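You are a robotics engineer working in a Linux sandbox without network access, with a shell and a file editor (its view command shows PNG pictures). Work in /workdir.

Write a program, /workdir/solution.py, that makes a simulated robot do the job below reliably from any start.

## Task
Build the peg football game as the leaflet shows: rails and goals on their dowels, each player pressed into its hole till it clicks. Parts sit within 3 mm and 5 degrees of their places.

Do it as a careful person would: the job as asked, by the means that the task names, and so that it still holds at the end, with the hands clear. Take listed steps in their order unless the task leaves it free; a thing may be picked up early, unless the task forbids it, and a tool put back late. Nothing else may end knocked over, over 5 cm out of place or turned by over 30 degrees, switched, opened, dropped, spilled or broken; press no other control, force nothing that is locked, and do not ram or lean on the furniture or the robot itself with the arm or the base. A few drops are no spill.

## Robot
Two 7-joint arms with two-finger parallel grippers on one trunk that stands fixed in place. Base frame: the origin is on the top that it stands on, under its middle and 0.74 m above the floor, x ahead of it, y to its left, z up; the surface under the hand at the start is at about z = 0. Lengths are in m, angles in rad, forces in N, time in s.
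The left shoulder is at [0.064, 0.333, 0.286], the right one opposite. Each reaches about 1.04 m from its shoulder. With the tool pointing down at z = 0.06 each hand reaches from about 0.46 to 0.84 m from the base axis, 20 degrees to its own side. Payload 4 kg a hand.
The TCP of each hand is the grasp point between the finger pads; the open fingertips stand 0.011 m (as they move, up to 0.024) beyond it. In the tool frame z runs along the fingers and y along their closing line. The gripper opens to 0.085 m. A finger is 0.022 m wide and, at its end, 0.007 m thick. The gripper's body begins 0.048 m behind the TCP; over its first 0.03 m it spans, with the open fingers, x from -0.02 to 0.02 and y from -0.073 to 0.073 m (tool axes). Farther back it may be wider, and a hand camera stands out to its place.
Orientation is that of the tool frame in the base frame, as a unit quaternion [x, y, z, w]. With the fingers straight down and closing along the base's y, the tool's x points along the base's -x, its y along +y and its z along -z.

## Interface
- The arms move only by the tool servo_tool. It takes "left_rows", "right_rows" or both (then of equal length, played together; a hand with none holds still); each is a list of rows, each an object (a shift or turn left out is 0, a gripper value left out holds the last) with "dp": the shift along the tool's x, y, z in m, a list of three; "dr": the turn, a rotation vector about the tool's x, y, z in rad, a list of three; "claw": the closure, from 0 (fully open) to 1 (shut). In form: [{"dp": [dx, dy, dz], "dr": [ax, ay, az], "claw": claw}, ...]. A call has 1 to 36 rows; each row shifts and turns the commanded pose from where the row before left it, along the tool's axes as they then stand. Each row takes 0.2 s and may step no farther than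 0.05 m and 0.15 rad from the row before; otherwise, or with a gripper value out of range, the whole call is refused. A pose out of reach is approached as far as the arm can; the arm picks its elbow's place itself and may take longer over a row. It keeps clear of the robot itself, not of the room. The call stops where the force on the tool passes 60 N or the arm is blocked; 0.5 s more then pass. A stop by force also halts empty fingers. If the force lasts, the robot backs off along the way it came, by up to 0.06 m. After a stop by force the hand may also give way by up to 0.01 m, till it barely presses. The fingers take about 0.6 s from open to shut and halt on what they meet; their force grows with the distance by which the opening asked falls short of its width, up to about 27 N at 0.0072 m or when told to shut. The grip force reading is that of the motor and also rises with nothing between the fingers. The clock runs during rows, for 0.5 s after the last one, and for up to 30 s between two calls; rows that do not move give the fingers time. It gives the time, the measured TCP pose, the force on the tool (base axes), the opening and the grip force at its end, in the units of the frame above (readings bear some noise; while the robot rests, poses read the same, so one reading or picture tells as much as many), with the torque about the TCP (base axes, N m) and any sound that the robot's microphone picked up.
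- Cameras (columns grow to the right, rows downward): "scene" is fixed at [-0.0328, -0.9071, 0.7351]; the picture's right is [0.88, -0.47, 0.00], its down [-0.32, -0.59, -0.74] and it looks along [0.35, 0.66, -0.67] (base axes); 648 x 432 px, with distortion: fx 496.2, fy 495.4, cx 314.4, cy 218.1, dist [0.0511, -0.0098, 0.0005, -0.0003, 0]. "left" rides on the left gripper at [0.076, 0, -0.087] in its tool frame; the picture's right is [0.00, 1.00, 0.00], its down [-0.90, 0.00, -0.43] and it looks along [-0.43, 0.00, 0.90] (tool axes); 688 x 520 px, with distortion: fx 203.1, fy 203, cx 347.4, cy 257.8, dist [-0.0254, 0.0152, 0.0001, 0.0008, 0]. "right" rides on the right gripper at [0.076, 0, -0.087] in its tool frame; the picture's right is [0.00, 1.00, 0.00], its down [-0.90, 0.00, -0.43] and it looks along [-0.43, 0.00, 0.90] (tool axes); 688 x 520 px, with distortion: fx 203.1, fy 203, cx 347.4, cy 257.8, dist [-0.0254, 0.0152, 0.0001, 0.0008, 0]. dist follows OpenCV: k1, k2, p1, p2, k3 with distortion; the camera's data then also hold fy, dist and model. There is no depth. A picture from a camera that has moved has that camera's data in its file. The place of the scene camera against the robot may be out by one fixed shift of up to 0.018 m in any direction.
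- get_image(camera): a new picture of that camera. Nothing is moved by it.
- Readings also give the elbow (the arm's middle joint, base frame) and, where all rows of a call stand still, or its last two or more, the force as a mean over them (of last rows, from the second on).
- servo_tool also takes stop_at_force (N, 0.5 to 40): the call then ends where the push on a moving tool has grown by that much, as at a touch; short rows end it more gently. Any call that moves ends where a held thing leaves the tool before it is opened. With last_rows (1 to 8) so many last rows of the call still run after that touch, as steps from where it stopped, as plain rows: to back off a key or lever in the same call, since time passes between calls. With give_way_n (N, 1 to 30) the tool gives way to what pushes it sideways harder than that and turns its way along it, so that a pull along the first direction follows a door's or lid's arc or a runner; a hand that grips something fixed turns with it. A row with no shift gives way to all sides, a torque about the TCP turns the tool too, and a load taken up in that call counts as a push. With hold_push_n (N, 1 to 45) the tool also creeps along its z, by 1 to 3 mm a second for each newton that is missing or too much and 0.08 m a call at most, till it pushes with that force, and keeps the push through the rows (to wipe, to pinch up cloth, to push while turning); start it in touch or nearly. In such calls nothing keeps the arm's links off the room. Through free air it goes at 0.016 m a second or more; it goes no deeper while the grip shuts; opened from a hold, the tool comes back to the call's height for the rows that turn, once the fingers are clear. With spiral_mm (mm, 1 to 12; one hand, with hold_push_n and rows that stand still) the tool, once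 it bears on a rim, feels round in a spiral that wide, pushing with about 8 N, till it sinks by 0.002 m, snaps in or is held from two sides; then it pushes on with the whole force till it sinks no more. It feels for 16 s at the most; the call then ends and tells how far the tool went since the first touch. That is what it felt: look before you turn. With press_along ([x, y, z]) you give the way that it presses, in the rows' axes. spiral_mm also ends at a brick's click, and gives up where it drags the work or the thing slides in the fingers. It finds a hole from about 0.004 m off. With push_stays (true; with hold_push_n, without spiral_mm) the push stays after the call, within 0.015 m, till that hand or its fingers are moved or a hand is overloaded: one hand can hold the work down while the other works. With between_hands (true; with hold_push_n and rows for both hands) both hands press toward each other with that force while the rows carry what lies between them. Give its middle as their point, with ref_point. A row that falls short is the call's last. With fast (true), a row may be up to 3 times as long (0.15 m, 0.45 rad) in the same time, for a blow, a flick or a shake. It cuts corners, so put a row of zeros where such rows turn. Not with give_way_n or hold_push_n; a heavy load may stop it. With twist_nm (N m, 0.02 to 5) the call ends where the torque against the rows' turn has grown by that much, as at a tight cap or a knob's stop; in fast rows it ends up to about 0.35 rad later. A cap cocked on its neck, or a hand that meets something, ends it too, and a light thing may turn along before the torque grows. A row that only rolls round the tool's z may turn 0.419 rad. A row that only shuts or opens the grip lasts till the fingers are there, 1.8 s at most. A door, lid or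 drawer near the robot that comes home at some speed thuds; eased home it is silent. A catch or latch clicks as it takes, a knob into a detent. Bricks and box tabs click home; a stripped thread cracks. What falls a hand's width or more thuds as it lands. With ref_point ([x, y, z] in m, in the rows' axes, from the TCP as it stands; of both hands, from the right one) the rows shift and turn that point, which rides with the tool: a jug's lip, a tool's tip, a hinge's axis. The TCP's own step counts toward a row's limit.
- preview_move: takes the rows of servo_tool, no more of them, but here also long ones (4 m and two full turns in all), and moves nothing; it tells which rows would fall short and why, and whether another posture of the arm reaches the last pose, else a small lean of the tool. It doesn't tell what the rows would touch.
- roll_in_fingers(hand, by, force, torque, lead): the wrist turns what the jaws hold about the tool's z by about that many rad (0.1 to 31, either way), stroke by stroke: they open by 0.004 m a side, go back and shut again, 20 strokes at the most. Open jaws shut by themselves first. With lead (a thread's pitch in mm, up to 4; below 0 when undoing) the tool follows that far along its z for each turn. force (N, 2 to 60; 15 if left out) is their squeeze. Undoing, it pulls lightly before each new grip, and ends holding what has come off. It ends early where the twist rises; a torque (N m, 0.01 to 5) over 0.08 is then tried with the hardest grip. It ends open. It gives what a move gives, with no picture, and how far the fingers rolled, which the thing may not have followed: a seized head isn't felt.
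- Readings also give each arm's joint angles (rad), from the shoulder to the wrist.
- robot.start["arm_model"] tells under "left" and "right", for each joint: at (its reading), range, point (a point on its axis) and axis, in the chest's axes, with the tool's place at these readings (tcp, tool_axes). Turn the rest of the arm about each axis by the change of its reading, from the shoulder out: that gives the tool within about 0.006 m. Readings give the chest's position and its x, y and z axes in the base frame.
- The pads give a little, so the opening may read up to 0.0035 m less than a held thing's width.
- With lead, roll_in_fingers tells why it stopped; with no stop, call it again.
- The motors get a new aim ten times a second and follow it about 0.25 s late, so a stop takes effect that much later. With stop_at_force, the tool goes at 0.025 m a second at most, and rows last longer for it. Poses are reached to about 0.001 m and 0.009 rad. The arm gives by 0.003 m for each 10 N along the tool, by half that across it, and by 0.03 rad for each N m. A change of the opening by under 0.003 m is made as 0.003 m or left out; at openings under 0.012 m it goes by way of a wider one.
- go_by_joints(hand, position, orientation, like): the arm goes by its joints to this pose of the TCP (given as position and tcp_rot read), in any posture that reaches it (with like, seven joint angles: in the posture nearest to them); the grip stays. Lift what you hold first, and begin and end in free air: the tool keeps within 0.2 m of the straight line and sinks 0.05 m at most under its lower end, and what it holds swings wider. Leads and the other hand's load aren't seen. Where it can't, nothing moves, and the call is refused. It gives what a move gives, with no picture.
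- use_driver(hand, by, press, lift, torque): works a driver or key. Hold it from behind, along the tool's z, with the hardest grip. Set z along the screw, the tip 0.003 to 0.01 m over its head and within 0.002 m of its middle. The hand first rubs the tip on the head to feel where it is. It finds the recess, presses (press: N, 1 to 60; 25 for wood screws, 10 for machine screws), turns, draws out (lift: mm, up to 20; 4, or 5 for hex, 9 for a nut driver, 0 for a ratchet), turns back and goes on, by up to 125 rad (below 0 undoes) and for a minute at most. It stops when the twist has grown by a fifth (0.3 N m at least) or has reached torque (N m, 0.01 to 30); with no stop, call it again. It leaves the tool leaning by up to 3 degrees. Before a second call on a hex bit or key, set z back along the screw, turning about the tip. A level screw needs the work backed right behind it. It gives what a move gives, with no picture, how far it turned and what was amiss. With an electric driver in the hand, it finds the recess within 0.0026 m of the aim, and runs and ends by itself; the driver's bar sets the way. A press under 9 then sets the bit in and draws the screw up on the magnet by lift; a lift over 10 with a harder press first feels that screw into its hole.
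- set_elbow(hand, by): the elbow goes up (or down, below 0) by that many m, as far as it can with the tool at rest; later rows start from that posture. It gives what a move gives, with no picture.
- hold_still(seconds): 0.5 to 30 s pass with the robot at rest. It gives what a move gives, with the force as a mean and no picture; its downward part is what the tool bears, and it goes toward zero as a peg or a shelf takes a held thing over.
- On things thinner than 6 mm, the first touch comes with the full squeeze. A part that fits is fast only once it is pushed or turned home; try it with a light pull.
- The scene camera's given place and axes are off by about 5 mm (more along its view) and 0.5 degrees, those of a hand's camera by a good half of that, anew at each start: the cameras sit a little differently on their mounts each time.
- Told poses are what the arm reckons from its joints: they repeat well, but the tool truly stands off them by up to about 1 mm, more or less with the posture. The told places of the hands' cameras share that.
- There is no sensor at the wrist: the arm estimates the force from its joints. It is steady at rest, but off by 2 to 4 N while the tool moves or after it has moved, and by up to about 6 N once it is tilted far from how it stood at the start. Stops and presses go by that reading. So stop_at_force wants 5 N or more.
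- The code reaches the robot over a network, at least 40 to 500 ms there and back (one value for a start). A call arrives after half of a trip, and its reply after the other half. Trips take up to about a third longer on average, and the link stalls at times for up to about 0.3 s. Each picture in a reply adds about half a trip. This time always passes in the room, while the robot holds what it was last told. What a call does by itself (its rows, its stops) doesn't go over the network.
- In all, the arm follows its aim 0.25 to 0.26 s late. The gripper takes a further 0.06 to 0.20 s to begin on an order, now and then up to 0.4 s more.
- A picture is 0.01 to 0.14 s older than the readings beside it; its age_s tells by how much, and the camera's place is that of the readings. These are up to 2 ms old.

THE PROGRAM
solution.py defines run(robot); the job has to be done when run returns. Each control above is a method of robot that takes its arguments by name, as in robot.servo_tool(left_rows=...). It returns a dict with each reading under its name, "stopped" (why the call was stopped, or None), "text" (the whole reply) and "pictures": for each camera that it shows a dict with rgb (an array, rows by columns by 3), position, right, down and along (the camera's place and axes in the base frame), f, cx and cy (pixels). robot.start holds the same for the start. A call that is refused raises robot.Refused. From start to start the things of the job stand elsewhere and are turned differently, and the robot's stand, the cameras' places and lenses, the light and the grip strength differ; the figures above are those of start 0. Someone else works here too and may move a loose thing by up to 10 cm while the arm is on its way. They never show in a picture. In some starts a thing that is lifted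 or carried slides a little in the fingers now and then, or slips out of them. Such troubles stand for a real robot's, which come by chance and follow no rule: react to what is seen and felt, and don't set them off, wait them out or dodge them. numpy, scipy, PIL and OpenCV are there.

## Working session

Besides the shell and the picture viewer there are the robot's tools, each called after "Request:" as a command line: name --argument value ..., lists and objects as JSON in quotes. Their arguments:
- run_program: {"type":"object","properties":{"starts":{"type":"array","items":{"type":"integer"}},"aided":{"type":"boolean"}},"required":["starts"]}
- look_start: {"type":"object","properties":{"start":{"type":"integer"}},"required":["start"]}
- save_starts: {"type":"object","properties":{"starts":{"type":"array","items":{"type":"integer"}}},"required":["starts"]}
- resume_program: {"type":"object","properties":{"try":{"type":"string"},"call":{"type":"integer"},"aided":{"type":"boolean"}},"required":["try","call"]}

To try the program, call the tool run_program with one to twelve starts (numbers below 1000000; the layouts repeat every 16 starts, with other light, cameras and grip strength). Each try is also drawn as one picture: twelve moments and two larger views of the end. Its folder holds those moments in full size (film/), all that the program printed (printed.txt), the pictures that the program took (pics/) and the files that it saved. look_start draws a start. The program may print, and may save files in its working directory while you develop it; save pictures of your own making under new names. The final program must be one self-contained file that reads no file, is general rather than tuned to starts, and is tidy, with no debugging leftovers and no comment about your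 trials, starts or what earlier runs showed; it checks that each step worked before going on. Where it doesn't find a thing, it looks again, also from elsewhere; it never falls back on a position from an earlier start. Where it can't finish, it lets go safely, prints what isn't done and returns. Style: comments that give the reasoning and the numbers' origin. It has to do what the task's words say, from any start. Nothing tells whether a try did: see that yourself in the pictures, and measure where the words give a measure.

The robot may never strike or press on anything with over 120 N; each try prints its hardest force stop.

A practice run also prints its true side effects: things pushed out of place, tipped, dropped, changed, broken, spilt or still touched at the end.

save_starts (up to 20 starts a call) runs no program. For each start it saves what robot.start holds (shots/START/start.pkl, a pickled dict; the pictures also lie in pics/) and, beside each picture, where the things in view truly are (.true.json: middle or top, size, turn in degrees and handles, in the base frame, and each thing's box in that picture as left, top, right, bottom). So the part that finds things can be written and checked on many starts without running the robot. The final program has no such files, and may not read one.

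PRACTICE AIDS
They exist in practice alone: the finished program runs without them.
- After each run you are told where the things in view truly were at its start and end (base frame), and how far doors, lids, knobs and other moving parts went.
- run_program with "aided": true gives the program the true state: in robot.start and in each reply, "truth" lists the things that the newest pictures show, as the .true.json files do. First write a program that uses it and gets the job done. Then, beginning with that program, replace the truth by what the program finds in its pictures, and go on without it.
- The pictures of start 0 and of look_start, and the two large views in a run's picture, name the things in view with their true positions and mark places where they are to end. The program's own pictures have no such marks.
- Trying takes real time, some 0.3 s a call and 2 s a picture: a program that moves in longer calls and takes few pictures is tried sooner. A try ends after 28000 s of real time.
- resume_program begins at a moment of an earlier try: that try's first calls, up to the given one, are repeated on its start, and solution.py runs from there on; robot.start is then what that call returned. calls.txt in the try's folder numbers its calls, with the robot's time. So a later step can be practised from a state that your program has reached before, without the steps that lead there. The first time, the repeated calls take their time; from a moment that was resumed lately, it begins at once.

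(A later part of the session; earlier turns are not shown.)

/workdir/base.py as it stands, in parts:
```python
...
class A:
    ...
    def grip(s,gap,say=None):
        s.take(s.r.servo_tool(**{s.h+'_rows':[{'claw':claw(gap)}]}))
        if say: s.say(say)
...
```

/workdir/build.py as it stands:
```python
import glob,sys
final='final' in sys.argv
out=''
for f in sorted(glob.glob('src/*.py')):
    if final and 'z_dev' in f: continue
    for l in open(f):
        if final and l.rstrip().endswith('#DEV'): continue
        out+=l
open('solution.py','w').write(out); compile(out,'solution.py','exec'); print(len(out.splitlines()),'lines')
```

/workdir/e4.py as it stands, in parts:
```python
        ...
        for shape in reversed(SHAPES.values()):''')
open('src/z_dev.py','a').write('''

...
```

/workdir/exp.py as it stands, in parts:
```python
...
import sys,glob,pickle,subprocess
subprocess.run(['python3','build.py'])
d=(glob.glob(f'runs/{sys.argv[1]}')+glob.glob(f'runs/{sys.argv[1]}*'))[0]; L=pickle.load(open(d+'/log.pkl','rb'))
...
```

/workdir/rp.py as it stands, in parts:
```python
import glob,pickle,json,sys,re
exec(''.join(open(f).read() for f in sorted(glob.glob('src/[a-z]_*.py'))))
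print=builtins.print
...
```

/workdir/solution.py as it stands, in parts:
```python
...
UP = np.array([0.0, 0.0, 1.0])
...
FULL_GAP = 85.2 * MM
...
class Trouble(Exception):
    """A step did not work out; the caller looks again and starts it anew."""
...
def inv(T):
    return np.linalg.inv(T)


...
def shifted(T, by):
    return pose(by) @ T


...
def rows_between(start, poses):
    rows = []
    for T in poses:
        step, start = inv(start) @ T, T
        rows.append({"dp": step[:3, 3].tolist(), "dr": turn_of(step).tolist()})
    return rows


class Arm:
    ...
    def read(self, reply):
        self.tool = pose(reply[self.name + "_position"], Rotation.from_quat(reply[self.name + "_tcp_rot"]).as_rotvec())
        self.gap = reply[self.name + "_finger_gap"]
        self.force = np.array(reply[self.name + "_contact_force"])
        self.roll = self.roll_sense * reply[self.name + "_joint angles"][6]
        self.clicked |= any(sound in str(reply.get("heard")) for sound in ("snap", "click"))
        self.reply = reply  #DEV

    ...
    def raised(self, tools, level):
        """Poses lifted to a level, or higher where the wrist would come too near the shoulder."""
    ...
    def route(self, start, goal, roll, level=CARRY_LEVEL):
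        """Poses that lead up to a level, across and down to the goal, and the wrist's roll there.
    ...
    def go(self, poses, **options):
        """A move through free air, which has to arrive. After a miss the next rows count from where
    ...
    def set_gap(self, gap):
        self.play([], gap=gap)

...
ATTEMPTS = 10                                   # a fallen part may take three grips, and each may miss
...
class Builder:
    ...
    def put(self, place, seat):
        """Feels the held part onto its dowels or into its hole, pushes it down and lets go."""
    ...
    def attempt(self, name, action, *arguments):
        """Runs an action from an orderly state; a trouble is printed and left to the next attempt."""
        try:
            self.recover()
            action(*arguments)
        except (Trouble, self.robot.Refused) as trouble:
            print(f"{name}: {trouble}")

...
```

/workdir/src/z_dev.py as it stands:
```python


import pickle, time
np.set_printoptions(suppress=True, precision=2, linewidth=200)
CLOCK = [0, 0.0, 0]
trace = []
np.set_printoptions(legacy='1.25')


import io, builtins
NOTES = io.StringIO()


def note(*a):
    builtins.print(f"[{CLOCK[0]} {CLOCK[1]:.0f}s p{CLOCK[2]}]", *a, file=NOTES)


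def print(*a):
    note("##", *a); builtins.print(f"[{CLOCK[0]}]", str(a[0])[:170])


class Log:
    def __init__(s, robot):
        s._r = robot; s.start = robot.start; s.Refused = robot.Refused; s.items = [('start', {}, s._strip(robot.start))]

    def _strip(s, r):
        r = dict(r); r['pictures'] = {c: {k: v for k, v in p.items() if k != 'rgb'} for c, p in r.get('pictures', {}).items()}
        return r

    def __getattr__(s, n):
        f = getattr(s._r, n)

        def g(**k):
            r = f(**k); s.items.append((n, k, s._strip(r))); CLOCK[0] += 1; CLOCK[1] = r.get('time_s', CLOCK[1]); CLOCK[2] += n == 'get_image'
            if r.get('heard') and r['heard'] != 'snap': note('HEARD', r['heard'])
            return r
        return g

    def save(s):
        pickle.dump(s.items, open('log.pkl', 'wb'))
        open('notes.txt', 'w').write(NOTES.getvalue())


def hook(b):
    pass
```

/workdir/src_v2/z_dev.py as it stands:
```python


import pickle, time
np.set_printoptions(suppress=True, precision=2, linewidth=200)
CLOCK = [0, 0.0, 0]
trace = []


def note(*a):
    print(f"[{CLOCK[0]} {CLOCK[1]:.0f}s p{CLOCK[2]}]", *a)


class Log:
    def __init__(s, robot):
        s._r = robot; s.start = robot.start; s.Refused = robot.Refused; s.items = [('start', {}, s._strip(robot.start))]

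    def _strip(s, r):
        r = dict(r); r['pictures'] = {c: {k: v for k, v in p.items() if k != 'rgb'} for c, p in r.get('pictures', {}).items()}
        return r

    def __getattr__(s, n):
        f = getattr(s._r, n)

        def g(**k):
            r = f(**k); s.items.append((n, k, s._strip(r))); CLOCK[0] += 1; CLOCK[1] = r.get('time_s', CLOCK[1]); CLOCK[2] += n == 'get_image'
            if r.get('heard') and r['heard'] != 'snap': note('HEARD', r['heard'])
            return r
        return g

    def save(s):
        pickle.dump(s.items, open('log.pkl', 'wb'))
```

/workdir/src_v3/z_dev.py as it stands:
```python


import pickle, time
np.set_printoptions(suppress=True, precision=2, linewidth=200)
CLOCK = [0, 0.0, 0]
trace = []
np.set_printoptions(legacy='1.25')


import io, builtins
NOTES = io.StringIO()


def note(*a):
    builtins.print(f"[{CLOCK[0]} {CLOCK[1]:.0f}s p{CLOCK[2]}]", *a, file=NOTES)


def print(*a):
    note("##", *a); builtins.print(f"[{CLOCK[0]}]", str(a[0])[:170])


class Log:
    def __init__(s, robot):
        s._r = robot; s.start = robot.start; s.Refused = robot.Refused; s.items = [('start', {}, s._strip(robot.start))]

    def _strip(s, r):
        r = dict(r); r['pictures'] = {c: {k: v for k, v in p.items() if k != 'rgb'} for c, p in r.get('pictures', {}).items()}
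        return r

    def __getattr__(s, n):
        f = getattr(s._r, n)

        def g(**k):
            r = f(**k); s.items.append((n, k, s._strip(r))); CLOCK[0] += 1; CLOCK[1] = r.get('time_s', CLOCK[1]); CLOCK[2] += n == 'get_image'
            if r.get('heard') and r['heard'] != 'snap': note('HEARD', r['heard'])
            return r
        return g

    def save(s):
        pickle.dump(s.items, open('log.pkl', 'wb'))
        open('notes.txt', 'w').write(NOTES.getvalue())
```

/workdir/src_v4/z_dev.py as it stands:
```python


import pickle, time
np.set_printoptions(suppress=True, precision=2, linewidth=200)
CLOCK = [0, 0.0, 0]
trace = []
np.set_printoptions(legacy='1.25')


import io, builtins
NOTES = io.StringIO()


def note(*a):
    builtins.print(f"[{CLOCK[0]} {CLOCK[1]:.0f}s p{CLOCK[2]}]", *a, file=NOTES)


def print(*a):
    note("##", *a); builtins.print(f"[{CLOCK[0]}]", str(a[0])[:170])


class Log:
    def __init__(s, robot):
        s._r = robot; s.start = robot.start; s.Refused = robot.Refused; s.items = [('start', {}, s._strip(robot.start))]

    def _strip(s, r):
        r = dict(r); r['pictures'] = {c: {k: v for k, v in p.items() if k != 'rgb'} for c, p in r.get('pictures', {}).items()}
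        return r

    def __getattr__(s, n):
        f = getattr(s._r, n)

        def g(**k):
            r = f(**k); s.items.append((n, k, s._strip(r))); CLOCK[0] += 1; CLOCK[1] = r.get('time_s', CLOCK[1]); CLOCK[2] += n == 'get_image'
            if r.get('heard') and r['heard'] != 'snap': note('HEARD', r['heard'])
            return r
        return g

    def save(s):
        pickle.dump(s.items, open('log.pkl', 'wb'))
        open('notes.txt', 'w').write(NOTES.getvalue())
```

View /workdir/v/a.png

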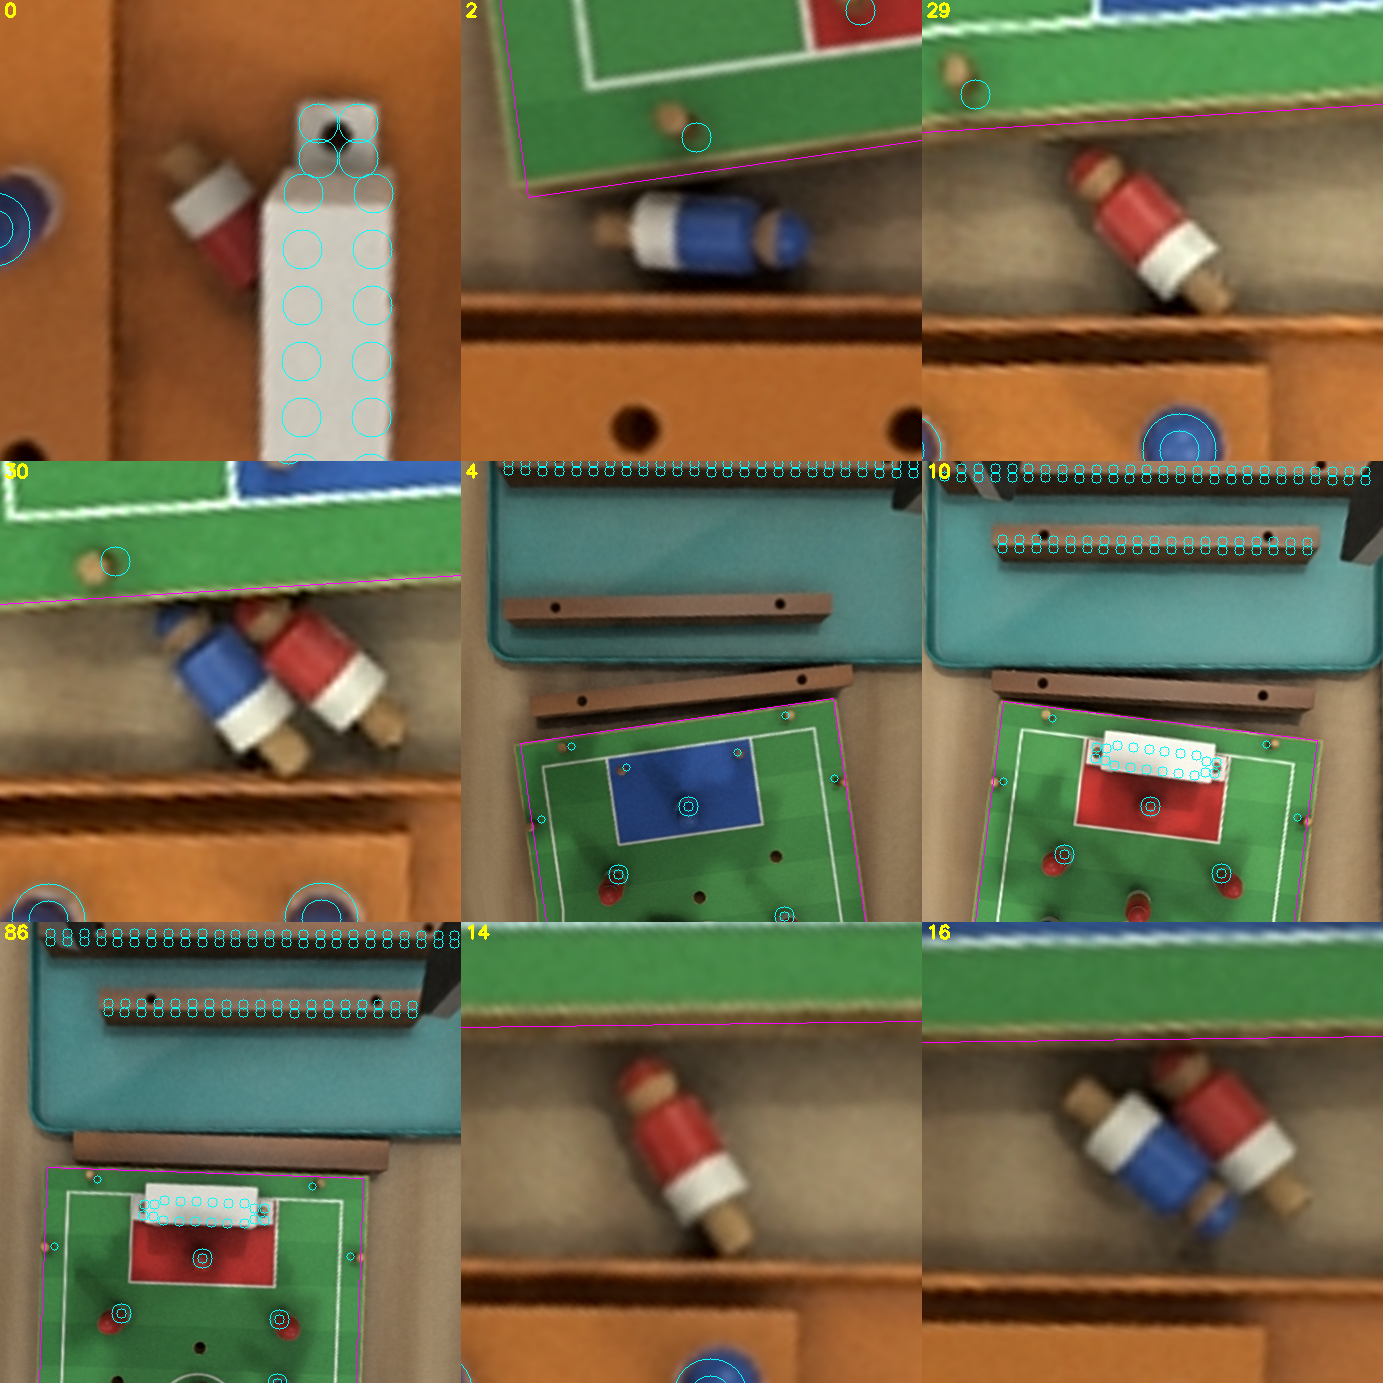

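```bash
cd /workdir && python3 - <<'E'
s=open('src/z_dev.py').read()
s=s[:s.index('def hook(b):')]+'''DROPS = __DROPS__


def hook(b):
    if not DROPS: return
    rng = np.random.default_rng(int(abs(b.robot.start['pictures']['scene']['f']) * 1000) % 100000)
    P = b.scene.places; todo = [P[int(rng.choice(c))] for c in DROPS]; put = b.put

    def dropping(place, seat):
        if place not in todo: return put(place, seat)
        todo.remove(place); arm, part = b.arm, b.load
        end = shifted(b.scene.board @ seat @ inv(part.held), 0.02 * UP)
        way = arm.route(arm.aim, end, arm.roll)[0]; u = rng.random(); wide = min(FULL_GAP, part.grip.width + 0.02)
        if u < 0.15: way = [arm.raised(arm.aim, rng.uniform(0.07, 0.125))]
        elif u < 0.9: way = way[:max(2, int(len(way) * rng.uniform(0.1, 0.95)))]
        else: way = way[:-1] + [shifted(end, rng.uniform(0, 0.06) * UP)]
        if len(way) > 3 and u < 0.9:
            arm.go(way[:-3]); rows = rows_between(arm.aim, way[-3:]); rows[1]['claw'] = float(1 - wide / FULL_GAP)
            arm.read(b.robot.servo_tool(**{arm.name + '_rows': rows})); arm.aim = way[-1]
        else:
            arm.go(way); arm.set_gap(wide)
        arm.go([arm.raised(arm.aim, 0.125)]); arm.set_gap(0)
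        raise Trouble("PRACTICE DROP")

    def build():
        for step in b.scene.steps:
            for place in step:
                for _ in range(ATTEMPTS):
                    if not place.done: b.attempt(place.name, b.fill, place)
        return False
    b.put, b.build = dropping, build
'''
open('src/z_dev.py','w').write(s)
s=open('build.py').read()
s=s.replace("open('solution.py','w')","drops=[a[6:] for a in sys.argv if a.startswith('drops=')]\nout=out.replace('__DROPS__',drops[0] if drops else '[]')\nopen('solution.py','w')")
open('build.py','w').write(s)
s=open('rp.py').read()
s=s.replace("exec(''.join(","__DROPS__=[]\nexec(''.join(",1); open('rp.py','w').write(s)
E
python3 build.py 'drops=[[0,1,2],[3,4,5],[6,7,8],[9,10,11],[12,13],[14,15],[16,17]]' && grep -n "^DROPS" solution.py; df -h /workdir | tail -1; du -sh runs keep
```

```text
2054 lines
2024:DROPS = [[0,1,2],[3,4,5],[6,7,8],[9,10,11],[12,13],[14,15],[16,17]]
/dev/vda        252G  7.9G   74G  10% /
3.0G	runs
1.8G	keep
```

Request:
run_program --starts '[0,1,2,3,5,7,9,12]' --aided true

```text
start 0: the program ran to its end; ended at 1668 s after 952 calls; force stops 0; side effects: none; picture: runs/017_start0/film.png
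truly, at the start (base frame, m): football board middle [0.323, -0.206, 0.016], turned 98.0 degrees; long side rail middle [0.33, 0.182, 0.014], turned 0.0 degrees; short end rail middle [0.33, 0.085, 0.014], turned 0.0 degrees; goal middle [0.377, -0.51, 0.024], turned 0.0 degrees; long side rail middle [0.33, 0.134, 0.014], turned 0.0 degrees; short end rail middle [0.33, 0.033, 0.014], turned 0.0 degrees; goal middle [0.437, -0.51, 0.024], turned 0.0 degrees; red player middle [0.315, -0.588, 0.026], turned -90.0 degrees; red player middle [0.26, -0.588, 0.026], turned -90.0 degrees; red player middle [0.205, -0.536, 0.026], turned -90.0 degrees; red player middle [0.315, -0.536, 0.026], turned -90.0 degrees; red player middle [0.205, -0.432, 0.026], turned -90.0 degrees; red player middle [0.205, -0.484, 0.026], turned -90.0 degrees; blue player middle [0.26, -0.432, 0.026], turned -90.0 degrees; blue player middle [0.26, -0.536, 0.026], turned -90.0 degrees; blue player middle [0.315, -0.484, 0.026], turned -90.0 degrees
truly, at the end (base frame, m): football board middle [0.323, -0.203, 0.016], turned 99.0 degrees; long side rail middle [0.221, -0.219, 0.031], turned 99.0 degrees; short end rail middle [0.284, -0.031, 0.024], turned -10.0 degrees; goal middle [0.344, -0.339, 0.041], turned -81.0 degrees; long side rail middle [0.425, -0.187, 0.031], turned 99.0 degrees; short end rail middle [0.348, -0.359, 0.031], turned 9.0 degrees; goal middle [0.367, -0.421, 0.019], turned 10.0 degrees; red player middle [0.339, -0.306, 0.034], turned -36.0 degrees; red player middle [0.279, -0.276, 0.033], turned -26.0 degrees; red player middle [0.374, -0.174, 0.033], turned -127.0 degrees; red player middle [0.258, -0.147, 0.034], turned -6.0 degrees; red player middle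 [0.387, -0.258, 0.033], turned -1.0 degrees; red player middle [0.33, -0.247, 0.033], turned -18.0 degrees; blue player middle [0.272, -0.231, 0.033], turned -71.0 degrees; blue player middle [0.367, -0.13, 0.033], turned 9.0 degrees; blue player middle [0.273, -0.396, 0.008], turned 86.0 degrees
its place
[527] the blue player at (-20, -55) mm on the board: no grip reaches both the part and its place
[527] the blue player at (-20, -55) mm on the board: no grip reaches both the part and its place
[527] the blue player at (-20, -55) mm on the board: no grip reaches both the part and its place
[527] the blue player at (-20, -55) mm on the board: no grip reaches both the part and its place
[527] the blue player at (-20, -55) mm on the board: no grip reaches both the part and its place
[527] the blue player at (-20, -55) mm on the board: no grip reaches both the part and its place
[527] the blue player at (-20, -55) mm on the board: no grip reaches both the part and its place
[571] the goal at (137.5, 0) mm on the board: PRACTICE DROP
[581] the goal at (137.5, 0) mm on the board: no grip reaches both the part and its place
[581] the goal at (137.5, 0) mm on the board: no grip reaches both the part and its place
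[581] the goal at (137.5, 0) mm on the board: no grip reaches both the part and its place
[581] the goal at (137.5, 0) mm on the board: no grip reaches both the part and its place
[581] the goal at (137.5, 0) mm on the board: no grip reaches both the part and its place
[581] the goal at (137.5, 0) mm on the board: no grip reaches both the part and its place
[581] the goal at (137.5, 0) mm on the board: no grip reaches both the part and its place
[581] the goal at (137.5, 0) mm on the board: no grip reaches both the part and its place
[581] the goal at (137.5, 0) mm on the board: no grip reaches both the part and its place
[632] the end rail at (158, 0) mm on the board: PRACTICE DROP
[679] the end rail at (158, 0) mm on the board: the end rail moved
[720] the end rail at (158, 0) mm on the board: the end rail is not where it was
[749] the end rail at (158, 0) mm on the board: the end rail moved
[780] the end rail at (158, 0) mm on the board: the end rail is not between the fingers
[818] the end rail at (158, 0) mm on the board: no grip reaches both the part and its place
[818] the end rail at (158, 0) mm on the board: no grip reaches both the part and its place
[818] the end rail at (158, 0) mm on the board: no grip reaches both the part and its place
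[818] the end rail at (158, 0) mm on the board: no grip reaches both the part and its place
[834] the side rail at (0, -103) mm on the board: PRACTICE DROP
[952] Not done: the blue player at (-20, -55) mm on the board; the goal at (137.5, 0) mm on the board; the end rail at (158, 0) mm on the board

start 1: the program ran to its end; ended at 1101 s after 797 calls; force stops 0; side effects: none; picture: runs/017_start1/film.png
truly, at the start (base frame, m): football board middle [0.316, -0.202, 0.016], turned -97.0 degrees; long side rail middle [0.33, 0.182, 0.014], turned 0.0 degrees; short end rail middle [0.33, 0.085, 0.014], turned 0.0 degrees; goal middle [0.377, -0.51, 0.024], turned 0.0 degrees; long side rail middle [0.33, 0.134, 0.014], turned 0.0 degrees; short end rail middle [0.33, 0.033, 0.014], turned 0.0 degrees; goal middle [0.437, -0.51, 0.024], turned 0.0 degrees; red player middle [0.315, -0.588, 0.026], turned -90.0 degrees; red player middle [0.26, -0.588, 0.026], turned -90.0 degrees; red player middle [0.205, -0.536, 0.026], turned -90.0 degrees; red player middle [0.315, -0.536, 0.026], turned -90.0 degrees; red player middle [0.205, -0.432, 0.026], turned -90.0 degrees; red player middle [0.205, -0.484, 0.026], turned -90.0 degrees; blue player middle [0.26, -0.432, 0.026], turned -90.0 degrees; blue player middle [0.26, -0.536, 0.026], turned -90.0 degrees; blue player middle [0.315, -0.484, 0.026], turned -90.0 degrees
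truly, at the end (base frame, m): football board middle [0.314, -0.203, 0.016], turned -96.0 degrees; long side rail middle [0.33, 0.182, 0.014], turned 0.0 degrees; short end rail middle [0.298, -0.391, 0.014], turned -5.0 degrees; goal middle [0.329, -0.066, 0.041], turned 84.0 degrees; long side rail middle [0.33, 0.134, 0.014], turned 0.0 degrees; short end rail middle [0.331, -0.045, 0.031], turned -6.0 degrees; goal middle [0.299, -0.34, 0.041], turned -96.0 degrees; red player middle [0.325, -0.099, 0.033], turned -6.0 degrees; red player middle [0.319, -0.158, 0.033], turned 4.0 degrees; red player middle [0.266, -0.132, 0.033], turned 8.0 degrees; red player middle [0.376, -0.144, 0.033], turned -145.0 degrees; red player middle [0.362, -0.273, 0.033], turned -164.0 degrees; red player middle [0.257, -0.217, 0.033], turned -21.0 degrees; blue player middle [0.303, -0.307, 0.033], turned -80.0 degrees; blue player middle [0.252, -0.262, 0.033], turned -16.0 degrees; blue player middle [0.309, -0.248, 0.034], turned -35.0 degrees
se is out of reach
[772] the end rail at (158, 0) mm on the board: the left hand was stopped: the pose is out of reach
[773] the side rail at (0, -103) mm on the board: the left hand was stopped: the pose is out of reach
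[774] the side rail at (0, -103) mm on the board: the left hand was stopped: the pose is out of reach
[775] the side rail at (0, -103) mm on the board: the left hand was stopped: the pose is out of reach
[776] the side rail at (0, -103) mm on the board: the left hand was stopped: the pose is out of reach
[777] the side rail at (0, -103) mm on the board: the left hand was stopped: the pose is out of reach
[778] the side rail at (0, -103) mm on the board: the left hand was stopped: the pose is out of reach
[779] the side rail at (0, -103) mm on the board: the left hand was stopped: the pose is out of reach
[780] the side rail at (0, -103) mm on the board: the left hand was stopped: the pose is out of reach
[781] the side rail at (0, -103) mm on the board: the left hand was stopped: the pose is out of reach
[782] the side rail at (0, -103) mm on the board: the left hand was stopped: the pose is out of reach
[783] the side rail at (0, 103) mm on the board: the left hand was stopped: the pose is out of reach
[784] the side rail at (0, 103) mm on the board: the left hand was stopped: the pose is out of reach
[785] the side rail at (0, 103) mm on the board: the left hand was stopped: the pose is out of reach
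[786] the side rail at (0, 103) mm on the board: the left hand was stopped: the pose is out of reach
[787] the side rail at (0, 103) mm on the board: the left hand was stopped: the pose is out of reach
[788] the side rail at (0, 103) mm on the board: the left hand was stopped: the pose is out of reach
[789] the side rail at (0, 103) mm on the board: the left hand was stopped: the pose is out of reach
[790] the side rail at (0, 103) mm on the board: the left hand was stopped: the pose is out of reach
[791] the side rail at (0, 103) mm on the board: the left hand was stopped: the pose is out of reach
[792] the side rail at (0, 103) mm on the board: the left hand was stopped: the pose is out of reach
[793] the left hand was stopped: the pose is out of reach
[796] the left hand was stopped: the pose is out of reach
[797] the left hand was stopped: the pose is out of reach
[797] Not done: the blue player at (-20, -55) mm on the board; the end rail at (158, 0) mm on the board; the side rail at (0, -103) mm on the board; the side rail at (0, 103) m

start 2: the program ran to its end; ended at 1223 s after 920 calls; force stops 0; side effects: none; picture: runs/017_start2/film.png
truly, at the start (base frame, m): football board middle [0.304, -0.194, 0.016], turned -89.0 degrees; long side rail middle [0.312, 0.176, 0.014], turned -2.0 degrees; short end rail middle [0.309, 0.08, 0.014], turned -2.0 degrees; goal middle [0.375, -0.513, 0.024], turned -1.0 degrees; long side rail middle [0.31, 0.128, 0.014], turned -2.0 degrees; short end rail middle [0.307, 0.027, 0.014], turned -2.0 degrees; goal middle [0.435, -0.513, 0.024], turned -1.0 degrees; red player middle [0.311, -0.59, 0.026], turned -91.0 degrees; red player middle [0.256, -0.589, 0.026], turned -91.0 degrees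; red player middle [0.202, -0.537, 0.026], turned -91.0 degrees; red player middle [0.312, -0.538, 0.026], turned -91.0 degrees; red player middle [0.203, -0.433, 0.026], turned -91.0 degrees; red player middle [0.203, -0.485, 0.026], turned -91.0 degrees; blue player middle [0.258, -0.433, 0.026], turned -91.0 degrees; blue player middle [0.257, -0.537, 0.026], turned -91.0 degrees; blue player middle [0.313, -0.486, 0.026], turned -91.0 degrees
truly, at the end (base frame, m): football board middle [0.306, -0.2, 0.016], turned -90.0 degrees; long side rail middle [0.409, -0.2, 0.031], turned 91.0 degrees; short end rail middle [0.312, -0.018, 0.01], turned -3.0 degrees; goal middle [0.305, -0.063, 0.041], turned 91.0 degrees; long side rail middle [0.203, -0.201, 0.031], turned 91.0 degrees; short end rail middle [0.305, -0.042, 0.031], turned 1.0 degrees; goal middle [0.307, -0.338, 0.041], turned -89.0 degrees; red player middle [0.305, -0.095, 0.033], turned 0.0 degrees; red player middle [0.306, -0.155, 0.033], turned 41.0 degrees; red player middle [0.252, -0.221, 0.033], turned -167.0 degrees; red player middle [0.361, -0.135, 0.033], turned -15.0 degrees; red player middle [0.251, -0.136, 0.033], turned 72.0 degrees; red player middle [0.362, -0.265, 0.033], turned -31.0 degrees; blue player middle [0.361, -0.18, 0.033], turned -10.0 degrees; blue player middle [0.307, -0.245, 0.033], turned -30.0 degrees; blue player middle [0.307, -0.305, 0.033], turned 117.0 degrees
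[104] the red player at (-45, 0) mm on the board: PRACTICE DROP
[217] the red player at (-65, -55) mm on the board: it does not sit on its place
[283] the red player at (20, -55) mm on the board: PRACTICE DROP
[396] the blue player at (105, 0) mm on the board: PRACTICE DROP
[415] the blue player at (105, 0) mm on the board: the blue player moved
[583] the blue player at (-20, 55) mm on the board: PRACTICE DROP
[709] the goal at (137.5, 0) mm on the board: PRACTICE DROP
[725] the goal at (137.5, 0) mm on the board: the goal is not where it was
[815] the end rail at (158, 0) mm on the board: PRACTICE DROP
[825] the end rail at (158, 0) mm on the board: no grip reaches both the part and its place
[825] the end rail at (158, 0) mm on the board: no grip reaches both the part and its place
[825] the end rail at (158, 0) mm on the board: no grip reaches both the part and its place
[825] the end rail at (158, 0) mm on the board: no grip reaches both the part and its place
[825] the end rail at (158, 0) mm on the board: no grip reaches both the part and its place
[825] the end rail at (158, 0) mm on the board: no grip reaches both the part and its place
[825] the end rail at (158, 0) mm on the board: no grip reaches both the part and its place
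[825] the end rail at (158, 0) mm on the board: no grip reaches both the part and its place
[825] the end rail at (158, 0) mm on the board: no grip reaches both the part and its place
[842] the side rail at (0, -103) mm on the board: PRACTICE DROP
[920] Not done: the end rail at (158, 0) mm on the board

start 3: the program ran to its end; ended at 2733 s after 1878 calls; force stops 1, the hardest at 65 N; side effects: none; picture: runs/017_start3/film.png
truly, at the start (base frame, m): football board middle [0.283, -0.214, 0.016], turned -87.0 degrees; long side rail middle [0.31, 0.174, 0.014], turned 3.0 degrees; short end rail middle [0.295, 0.058, 0.014], turned 2.0 degrees; goal middle [0.377, -0.51, 0.024], turned 0.0 degrees; long side rail middle [0.312, 0.126, 0.014], turned 3.0 degrees; short end rail middle [0.317, 0.025, 0.014], turned 3.0 degrees; goal middle [0.437, -0.51, 0.024], turned 0.0 degrees; red player middle [0.315, -0.588, 0.026], turned -90.0 degrees; red player middle [0.26, -0.588, 0.026], turned -90.0 degrees; red player middle [0.205, -0.536, 0.026], turned -90.0 degrees; red player middle [0.315, -0.536, 0.026], turned -90.0 degrees; red player middle [0.205, -0.432, 0.026], turned -90.0 degrees; red player middle [0.205, -0.484, 0.026], turned -90.0 degrees; blue player middle [0.26, -0.432, 0.026], turned -90.0 degrees; blue player middle [0.26, -0.536, 0.026], turned -90.0 degrees; blue player middle [0.315, -0.484, 0.026], turned -90.0 degrees
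truly, at the end (base frame, m): football board middle [0.184, -0.219, 0.016], turned -64.0 degrees; long side rail middle [0.305, 0.183, 0.014], turned 4.0 degrees; short end rail middle [0.166, -0.053, 0.031], turned 177.0 degrees; goal middle [0.123, -0.095, 0.041], turned 116.0 degrees; long side rail middle [0.299, 0.209, 0.014], turned 3.0 degrees; short end rail middle [0.253, -0.36, 0.031], turned 26.0 degrees; goal middle [0.245, -0.343, 0.041], turned -64.0 degrees; red player middle [0.138, -0.125, 0.033], turned 16.0 degrees; red player middle [0.164, -0.178, 0.034], turned 11.0 degrees; red player middle [0.106, -0.185, 0.034], turned 41.0 degrees; red player middle [0.205, -0.136, 0.034], turned 7.0 degrees; red player middle [0.262, -0.253, 0.033], turned -19.0 degrees; red player middle [0.144, -0.261, 0.033], turned -14.0 degrees; blue player middle [0.101, -0.254, 0.028], turned 145.0 degrees; blue player middle [0.204, -0.259, 0.033], turned -74.0 degrees; blue player middle [0.242, -0.213, 0.033], turned -34.0 degrees
ere it was
[970] the end rail at (-158, 0) mm on the board: the right hand was stopped: stopped in row 1 (right hand): the held thing left the tool; the commanded pose is now the measured
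[985] the end rail at (-158, 0) mm on the board: the end rail next to it is not where it was
[1072] the end rail at (-158, 0) mm on the board: the end rail does not go in
[1123] the end rail at (-158, 0) mm on the board: the end rail does not go in
[1318] the side rail at (0, -103) mm on the board: the side rail does not go in
[1441] the side rail at (0, -103) mm on the board: the side rail does not go in
[1494] the side rail at (0, -103) mm on the board: the side rail is not where it was
[1552] the side rail at (0, -103) mm on the board: the side rail cannot be reached: the fingers met something
[1585] the side rail at (0, -103) mm on the board: the side rail cannot be reached: the fingers met something
[1620] the side rail at (0, -103) mm on the board: the side rail cannot be reached: the fingers met something
[1653] the side rail at (0, -103) mm on the board: the side rail cannot be reached: the fingers met something
[1710] the side rail at (0, -103) mm on the board: the side rail cannot be reached: the fingers met something
[1727] the side rail at (0, 103) mm on the board: the side rail cannot be reached: the fingers met something
[1745] the side rail at (0, 103) mm on the board: the side rail cannot be reached: the fingers met something
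[1762] the side rail at (0, 103) mm on the board: the side rail cannot be reached: the fingers met something
[1779] the side rail at (0, 103) mm on the board: the side rail cannot be reached: the fingers met something
[1796] the side rail at (0, 103) mm on the board: the side rail cannot be reached: the fingers met something
[1813] the side rail at (0, 103) mm on the board: the side rail cannot be reached: the fingers met something
[1829] the side rail at (0, 103) mm on the board: the side rail cannot be reached: the fingers met something
[1845] the side rail at (0, 103) mm on the board: the side rail cannot be reached: the fingers met something
[1861] the side rail at (0, 103) mm on the board: the side rail cannot be reached: the fingers met something
[1877] the side rail at (0, 103) mm on the board: the side rail cannot be reached: the fingers met something
[1878] Not done: the blue player at (-20, -55) mm on the board; the end rail at (-158, 0) mm on the board; the side rail at (0, -103) mm on the board; the side rail at (0, 103)

start 5: the program ran to its end; ended at 1276 s after 959 calls; force stops 0; side effects: none; picture: runs/017_start5/film.png
truly, at the start (base frame, m): football board middle [0.295, -0.162, 0.016], turned -176.0 degrees; long side rail middle [0.325, 0.18, 0.014], turned -2.0 degrees; short end rail middle [0.322, 0.083, 0.014], turned -2.0 degrees; goal middle [0.377, -0.497, 0.024], turned -1.0 degrees; long side rail middle [0.323, 0.132, 0.014], turned -2.0 degrees; short end rail middle [0.32, 0.031, 0.014], turned -2.0 degrees; goal middle [0.437, -0.497, 0.024], turned -1.0 degrees; red player middle [0.314, -0.574, 0.026], turned -91.0 degrees; red player middle [0.259, -0.574, 0.026], turned -91.0 degrees; red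 player middle [0.205, -0.521, 0.026], turned -91.0 degrees; red player middle [0.315, -0.522, 0.026], turned -91.0 degrees; red player middle [0.206, -0.417, 0.026], turned -91.0 degrees; red player middle [0.205, -0.469, 0.026], turned -91.0 degrees; blue player middle [0.261, -0.418, 0.026], turned -91.0 degrees; blue player middle [0.26, -0.522, 0.026], turned -91.0 degrees; blue player middle [0.315, -0.47, 0.026], turned -91.0 degrees
truly, at the end (base frame, m): football board middle [0.295, -0.162, 0.016], turned -176.0 degrees; long side rail middle [0.301, -0.265, 0.031], turned 4.0 degrees; short end rail middle [0.137, -0.172, 0.031], turned 94.0 degrees; goal middle [0.433, -0.153, 0.041], turned 3.0 degrees; long side rail middle [0.288, -0.059, 0.031], turned 4.0 degrees; short end rail middle [0.452, -0.152, 0.031], turned 94.0 degrees; goal middle [0.157, -0.171, 0.041], turned -176.0 degrees; red player middle [0.363, -0.212, 0.033], turned -23.0 degrees; red player middle [0.4, -0.155, 0.033], turned -2.0 degrees; red player middle [0.356, -0.103, 0.034], turned -12.0 degrees; red player middle [0.34, -0.159, 0.033], turned -26.0 degrees; red player middle [0.233, -0.221, 0.033], turned 57.0 degrees; red player middle [0.271, -0.108, 0.034], turned 68.0 degrees; blue player middle [0.312, -0.105, 0.033], turned 2.0 degrees; blue player middle [0.19, -0.168, 0.033], turned -5.0 degrees; blue player middle [0.226, -0.111, 0.034], turned -148.0 degrees
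[51] the red player at (-105, 0) mm on the board: PRACTICE DROP
[67] the red player at (-105, 0) mm on the board: the blue player next to it is not where it was
[192] the red player at (20, -55) mm on the board: PRACTICE DROP
[317] the red player at (65, 55) mm on the board: it does not sit on its place
[409] the blue player at (65, -55) mm on the board: PRACTICE DROP
[447] the blue player at (65, -55) mm on the board: the blue player is not between the fingers
[601] the blue player at (-20, -55) mm on the board: PRACTICE DROP
[706] the goal at (137.5, 0) mm on the board: PRACTICE DROP
[812] the end rail at (158, 0) mm on the board: PRACTICE DROP
[915] the side rail at (0, 103) mm on the board: PRACTICE DROP
[959] The game is built.

start 7: the program ran to its end; ended at 1548 s after 1434 calls; force stops 0; side effects: none; picture: runs/017_start7/film.png
truly, at the start (base frame, m): football board middle [0.287, -0.199, 0.016], turned 77.0 degrees; long side rail middle [0.33, 0.182, 0.014], turned 0.0 degrees; short end rail middle [0.33, 0.085, 0.014], turned 0.0 degrees; goal middle [0.377, -0.51, 0.024], turned 0.0 degrees; long side rail middle [0.33, 0.134, 0.014], turned 0.0 degrees; short end rail middle [0.33, 0.033, 0.014], turned 0.0 degrees; goal middle [0.437, -0.51, 0.024], turned 0.0 degrees; red player middle [0.315, -0.588, 0.026], turned -90.0 degrees; red player middle [0.26, -0.588, 0.026], turned -90.0 degrees; red player middle [0.205, -0.536, 0.026], turned -90.0 degrees; red player middle [0.315, -0.536, 0.026], turned -90.0 degrees; red player middle [0.205, -0.432, 0.026], turned -90.0 degrees; red player middle [0.205, -0.484, 0.026], turned -90.0 degrees; blue player middle [0.26, -0.432, 0.026], turned -90.0 degrees;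 blue player middle [0.26, -0.536, 0.026], turned -90.0 degrees; blue player middle [0.315, -0.484, 0.026], turned -90.0 degrees
truly, at the end (base frame, m): football board middle [0.288, -0.201, 0.016], turned 76.0 degrees; long side rail middle [0.33, 0.182, 0.014], turned 0.0 degrees; short end rail middle [0.25, -0.354, 0.031], turned -14.0 degrees; goal middle [0.255, -0.334, 0.041], turned -104.0 degrees; long side rail middle [0.33, 0.134, 0.014], turned 0.0 degrees; short end rail middle [0.33, 0.033, 0.014], turned 0.0 degrees; goal middle [0.321, -0.066, 0.041], turned 76.0 degrees; red player middle [0.263, -0.303, 0.033], turned -44.0 degrees; red player middle [0.346, -0.194, 0.033], turned -14.0 degrees; red player middle [0.277, -0.244, 0.033], turned 70.0 degrees; red player middle [0.326, -0.277, 0.034], turned -29.0 degrees; red player middle [0.187, -0.398, 0.007], turned -90.0 degrees; red player middle [0.219, -0.251, 0.033], turned -14.0 degrees; blue player middle [0.357, -0.151, 0.033], turned -165.0 degrees; blue player middle [0.239, -0.168, 0.033], turned 1.0 degrees; blue player middle [0.23, -0.207, 0.033], turned -28.0 degrees
 the end rail at (158, 0) mm on the board: the left hand was stopped: the pose is out of reach
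[1059] the side rail at (0, -103) mm on the board: the left hand was stopped: the pose is out of reach
[1077] the side rail at (0, -103) mm on the board: the left hand was stopped: the pose is out of reach
[1095] the side rail at (0, -103) mm on the board: the left hand was stopped: the pose is out of reach
[1113] the side rail at (0, -103) mm on the board: the left hand was stopped: the pose is out of reach
[1131] the side rail at (0, -103) mm on the board: the left hand was stopped: the pose is out of reach
[1149] the side rail at (0, -103) mm on the board: the left hand was stopped: the pose is out of reach
[1167] the side rail at (0, -103) mm on the board: the left hand was stopped: the pose is out of reach
[1185] the side rail at (0, -103) mm on the board: the left hand was stopped: the pose is out of reach
[1203] the side rail at (0, -103) mm on the board: the left hand was stopped: the pose is out of reach
[1221] the side rail at (0, -103) mm on the board: the left hand was stopped: the pose is out of reach
[1242] the side rail at (0, 103) mm on the board: the left hand was stopped: the pose is out of reach
[1263] the side rail at (0, 103) mm on the board: the left hand was stopped: the pose is out of reach
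[1284] the side rail at (0, 103) mm on the board: the left hand was stopped: the pose is out of reach
[1305] the side rail at (0, 103) mm on the board: the left hand was stopped: the pose is out of reach
[1326] the side rail at (0, 103) mm on the board: the left hand was stopped: the pose is out of reach
[1347] the side rail at (0, 103) mm on the board: the left hand was stopped: the pose is out of reach
[1368] the side rail at (0, 103) mm on the board: the left hand was stopped: the pose is out of reach
[1389] the side rail at (0, 103) mm on the board: the left hand was stopped: the pose is out of reach
[1410] the side rail at (0, 103) mm on the board: the left hand was stopped: the pose is out of reach
[1431] the side rail at (0, 103) mm on the board: the left hand was stopped: the pose is out of reach
[1432] the left hand was stopped: the pose is out of reach
[1433] the left hand was stopped: the pose is out of reach
[1434] the left hand was stopped: the pose is out of reach
[1434] Not done: the red player at (65, 55) mm on the board; the end rail at (158, 0) mm on the board; the side rail at (0, -103) mm on the board; the side rail at (0, 103) mm o

start 9: the program ran to its end; ended at 1535 s after 968 calls; force stops 0; side effects: none; picture: runs/017_start9/film.png
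truly, at the start (base frame, m): football board middle [0.282, -0.153, 0.016], turned 172.0 degrees; long side rail middle [0.33, 0.182, 0.014], turned 0.0 degrees; short end rail middle [0.372, 0.085, 0.014], turned -1.0 degrees; goal middle [0.377, -0.51, 0.024], turned 0.0 degrees; long side rail middle [0.33, 0.134, 0.014], turned 0.0 degrees; short end rail middle [0.33, 0.033, 0.014], turned 0.0 degrees; goal middle [0.437, -0.51, 0.024], turned 0.0 degrees; red player middle [0.315, -0.588, 0.026], turned -90.0 degrees; red player middle [0.26, -0.588, 0.026], turned -90.0 degrees; red player middle [0.205, -0.536, 0.026], turned -90.0 degrees; red player middle [0.315, -0.536, 0.026], turned -90.0 degrees; red player middle [0.205, -0.432, 0.026], turned -90.0 degrees; red player middle [0.205, -0.484, 0.026], turned -90.0 degrees; blue player middle [0.26, -0.432, 0.026], turned -90.0 degrees; blue player middle [0.26, -0.536, 0.026], turned -90.0 degrees; blue player middle [0.315, -0.484, 0.026], turned -90.0 degrees
truly, at the end (base frame, m): football board middle [0.282, -0.152, 0.016], turned 172.0 degrees; long side rail middle [0.267, -0.255, 0.031], turned -8.0 degrees; short end rail middle [0.438, -0.176, 0.031], turned 82.0 degrees; goal middle [0.418, -0.172, 0.041], turned -8.0 degrees; long side rail middle [0.297, -0.05, 0.031], turned -8.0 degrees; short end rail middle [0.126, -0.129, 0.031], turned 82.0 degrees; goal middle [0.146, -0.132, 0.041], turned 172.0 degrees; red player middle [0.386, -0.168, 0.033], turned -22.0 degrees; red player middle [0.327, -0.159, 0.034], turned -10.0 degrees; red player middle [0.354, -0.107, 0.033], turned 4.0 degrees; red player middle [0.338, -0.216, 0.032], turned 54.0 degrees; red player middle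 [0.21, -0.197, 0.033], turned -23.0 degrees; red player middle [0.27, -0.095, 0.034], turned -28.0 degrees; blue player middle [0.254, -0.204, 0.033], turned -30.0 degrees; blue player middle [0.226, -0.088, 0.034], turned -16.0 degrees; blue player middle [0.294, -0.21, 0.033], turned -163.0 degrees
[70] the red player at (-65, 55) mm on the board: PRACTICE DROP
[88] the red player at (-65, 55) mm on the board: the red player cannot be reached: the fingers met something
[104] the red player at (-65, 55) mm on the board: the red player cannot be reached: the fingers met something
[120] the red player at (-65, 55) mm on the board: the red player cannot be reached: the fingers met something
[136] the red player at (-65, 55) mm on the board: the red player cannot be reached: the fingers met something
[155] the red player at (-65, 55) mm on the board: the red player is not between the fingers
[313] the red player at (20, -55) mm on the board: PRACTICE DROP
[395] the blue player at (105, 0) mm on the board: the blue player next to it is not where it was
[447] the blue player at (65, -55) mm on the board: PRACTICE DROP
[618] the blue player at (-20, -55) mm on the board: PRACTICE DROP
[687] the goal at (-137.5, 0) mm on the board: PRACTICE DROP
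[728] the goal at (137.5, 0) mm on the board: the goal is not where it was
[746] the goal at (137.5, 0) mm on the board: the goal faces the other way
[787] the end rail at (-158, 0) mm on the board: PRACTICE DROP
[918] the side rail at (0, 103) mm on the board: PRACTICE DROP
[968] The game is built.

start 12: the program ran to its end; ended at 1328 s after 957 calls; force stops 0; side effects: none; picture: runs/017_start12/film.png
truly, at the start (base frame, m): football board middle [0.333, -0.191, 0.016], turned -85.0 degrees; long side rail middle [0.33, 0.182, 0.014], turned 0.0 degrees; short end rail middle [0.33, 0.085, 0.014], turned 0.0 degrees; goal middle [0.377, -0.51, 0.024], turned 0.0 degrees; long side rail middle [0.33, 0.134, 0.014], turned 0.0 degrees; short end rail middle [0.33, 0.033, 0.014], turned 0.0 degrees; goal middle [0.437, -0.51, 0.024], turned 0.0 degrees; red player middle [0.315, -0.588, 0.026], turned -90.0 degrees; red player middle [0.26, -0.588, 0.026], turned -90.0 degrees; red player middle [0.205, -0.536, 0.026], turned -90.0 degrees; red player middle [0.315, -0.536, 0.026], turned -90.0 degrees; red player middle [0.205, -0.432, 0.026], turned -90.0 degrees; red player middle [0.205, -0.484, 0.026], turned -90.0 degrees; blue player middle [0.26, -0.432, 0.026], turned -90.0 degrees; blue player middle [0.26, -0.536, 0.026], turned -90.0 degrees; blue player middle [0.315, -0.484, 0.026], turned -90.0 degrees
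truly, at the end (base frame, m): football board middle [0.333, -0.191, 0.016], turned -85.0 degrees; long side rail middle [0.435, -0.183, 0.031], turned 95.0 degrees; short end rail middle [0.333, -0.013, 0.01], turned 2.0 degrees; goal middle [0.322, -0.054, 0.041], turned 95.0 degrees; long side rail middle [0.231, -0.199, 0.031], turned 95.0 degrees; short end rail middle [0.32, -0.034, 0.031], turned 5.0 degrees; goal middle [0.345, -0.329, 0.041], turned -85.0 degrees; red player middle [0.324, -0.087, 0.033], turned 5.0 degrees; red player middle [0.329, -0.146, 0.034], turned -10.0 degrees; red player middle [0.28, -0.216, 0.032], turned -20.0 degrees; red player middle [0.383, -0.122, 0.033], turned 165.0 degrees; red player middle [0.393, -0.251, 0.033], turned 5.0 degrees; red player middle [0.273, -0.131, 0.033], turned -2.0 degrees; blue player middle [0.39, -0.207, 0.032], turned -70.0 degrees; blue player middle [0.337, -0.236, 0.033], turned 98.0 degrees; blue player middle [0.277, -0.176, 0.033], turned 129.0 degrees
[76] the red player at (-65, 55) mm on the board: PRACTICE DROP
[172] the red player at (-65, -55) mm on the board: PRACTICE DROP
[323] the blue player at (65, -55) mm on the board: PRACTICE DROP
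[522] the blue player at (-20, 55) mm on the board: it does not sit on its place
[555] the blue player at (-20, 55) mm on the board: the left hand was stopped: the pose is out of reach
[632] the blue player at (-20, -55) mm on the board: PRACTICE DROP
[735] the goal at (-137.5, 0) mm on the board: PRACTICE DROP
[849] the end rail at (158, 0) mm on the board: PRACTICE DROP
[859] the end rail at (158, 0) mm on the board: no grip reaches both the part and its place
[859] the end rail at (158, 0) mm on the board: no grip reaches both the part and its place
[859] the end rail at (158, 0) mm on the board: no grip reaches both the part and its place
[859] the end rail at (158, 0) mm on the board: no grip reaches both the part and its place
[859] the end rail at (158, 0) mm on the board: no grip reaches both the part and its place
[859] the end rail at (158, 0) mm on the board: no grip reaches both the part and its place
[859] the end rail at (158, 0) mm on the board: no grip reaches both the part and its place
[859] the end rail at (158, 0) mm on the board: no grip reaches both the part and its place
[859] the end rail at (158, 0) mm on the board: no grip reaches both the part and its place
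[876] the side rail at (0, -103) mm on the board: PRACTICE DROP
[957] Not done: the end rail at (158, 0) mm on the board
```

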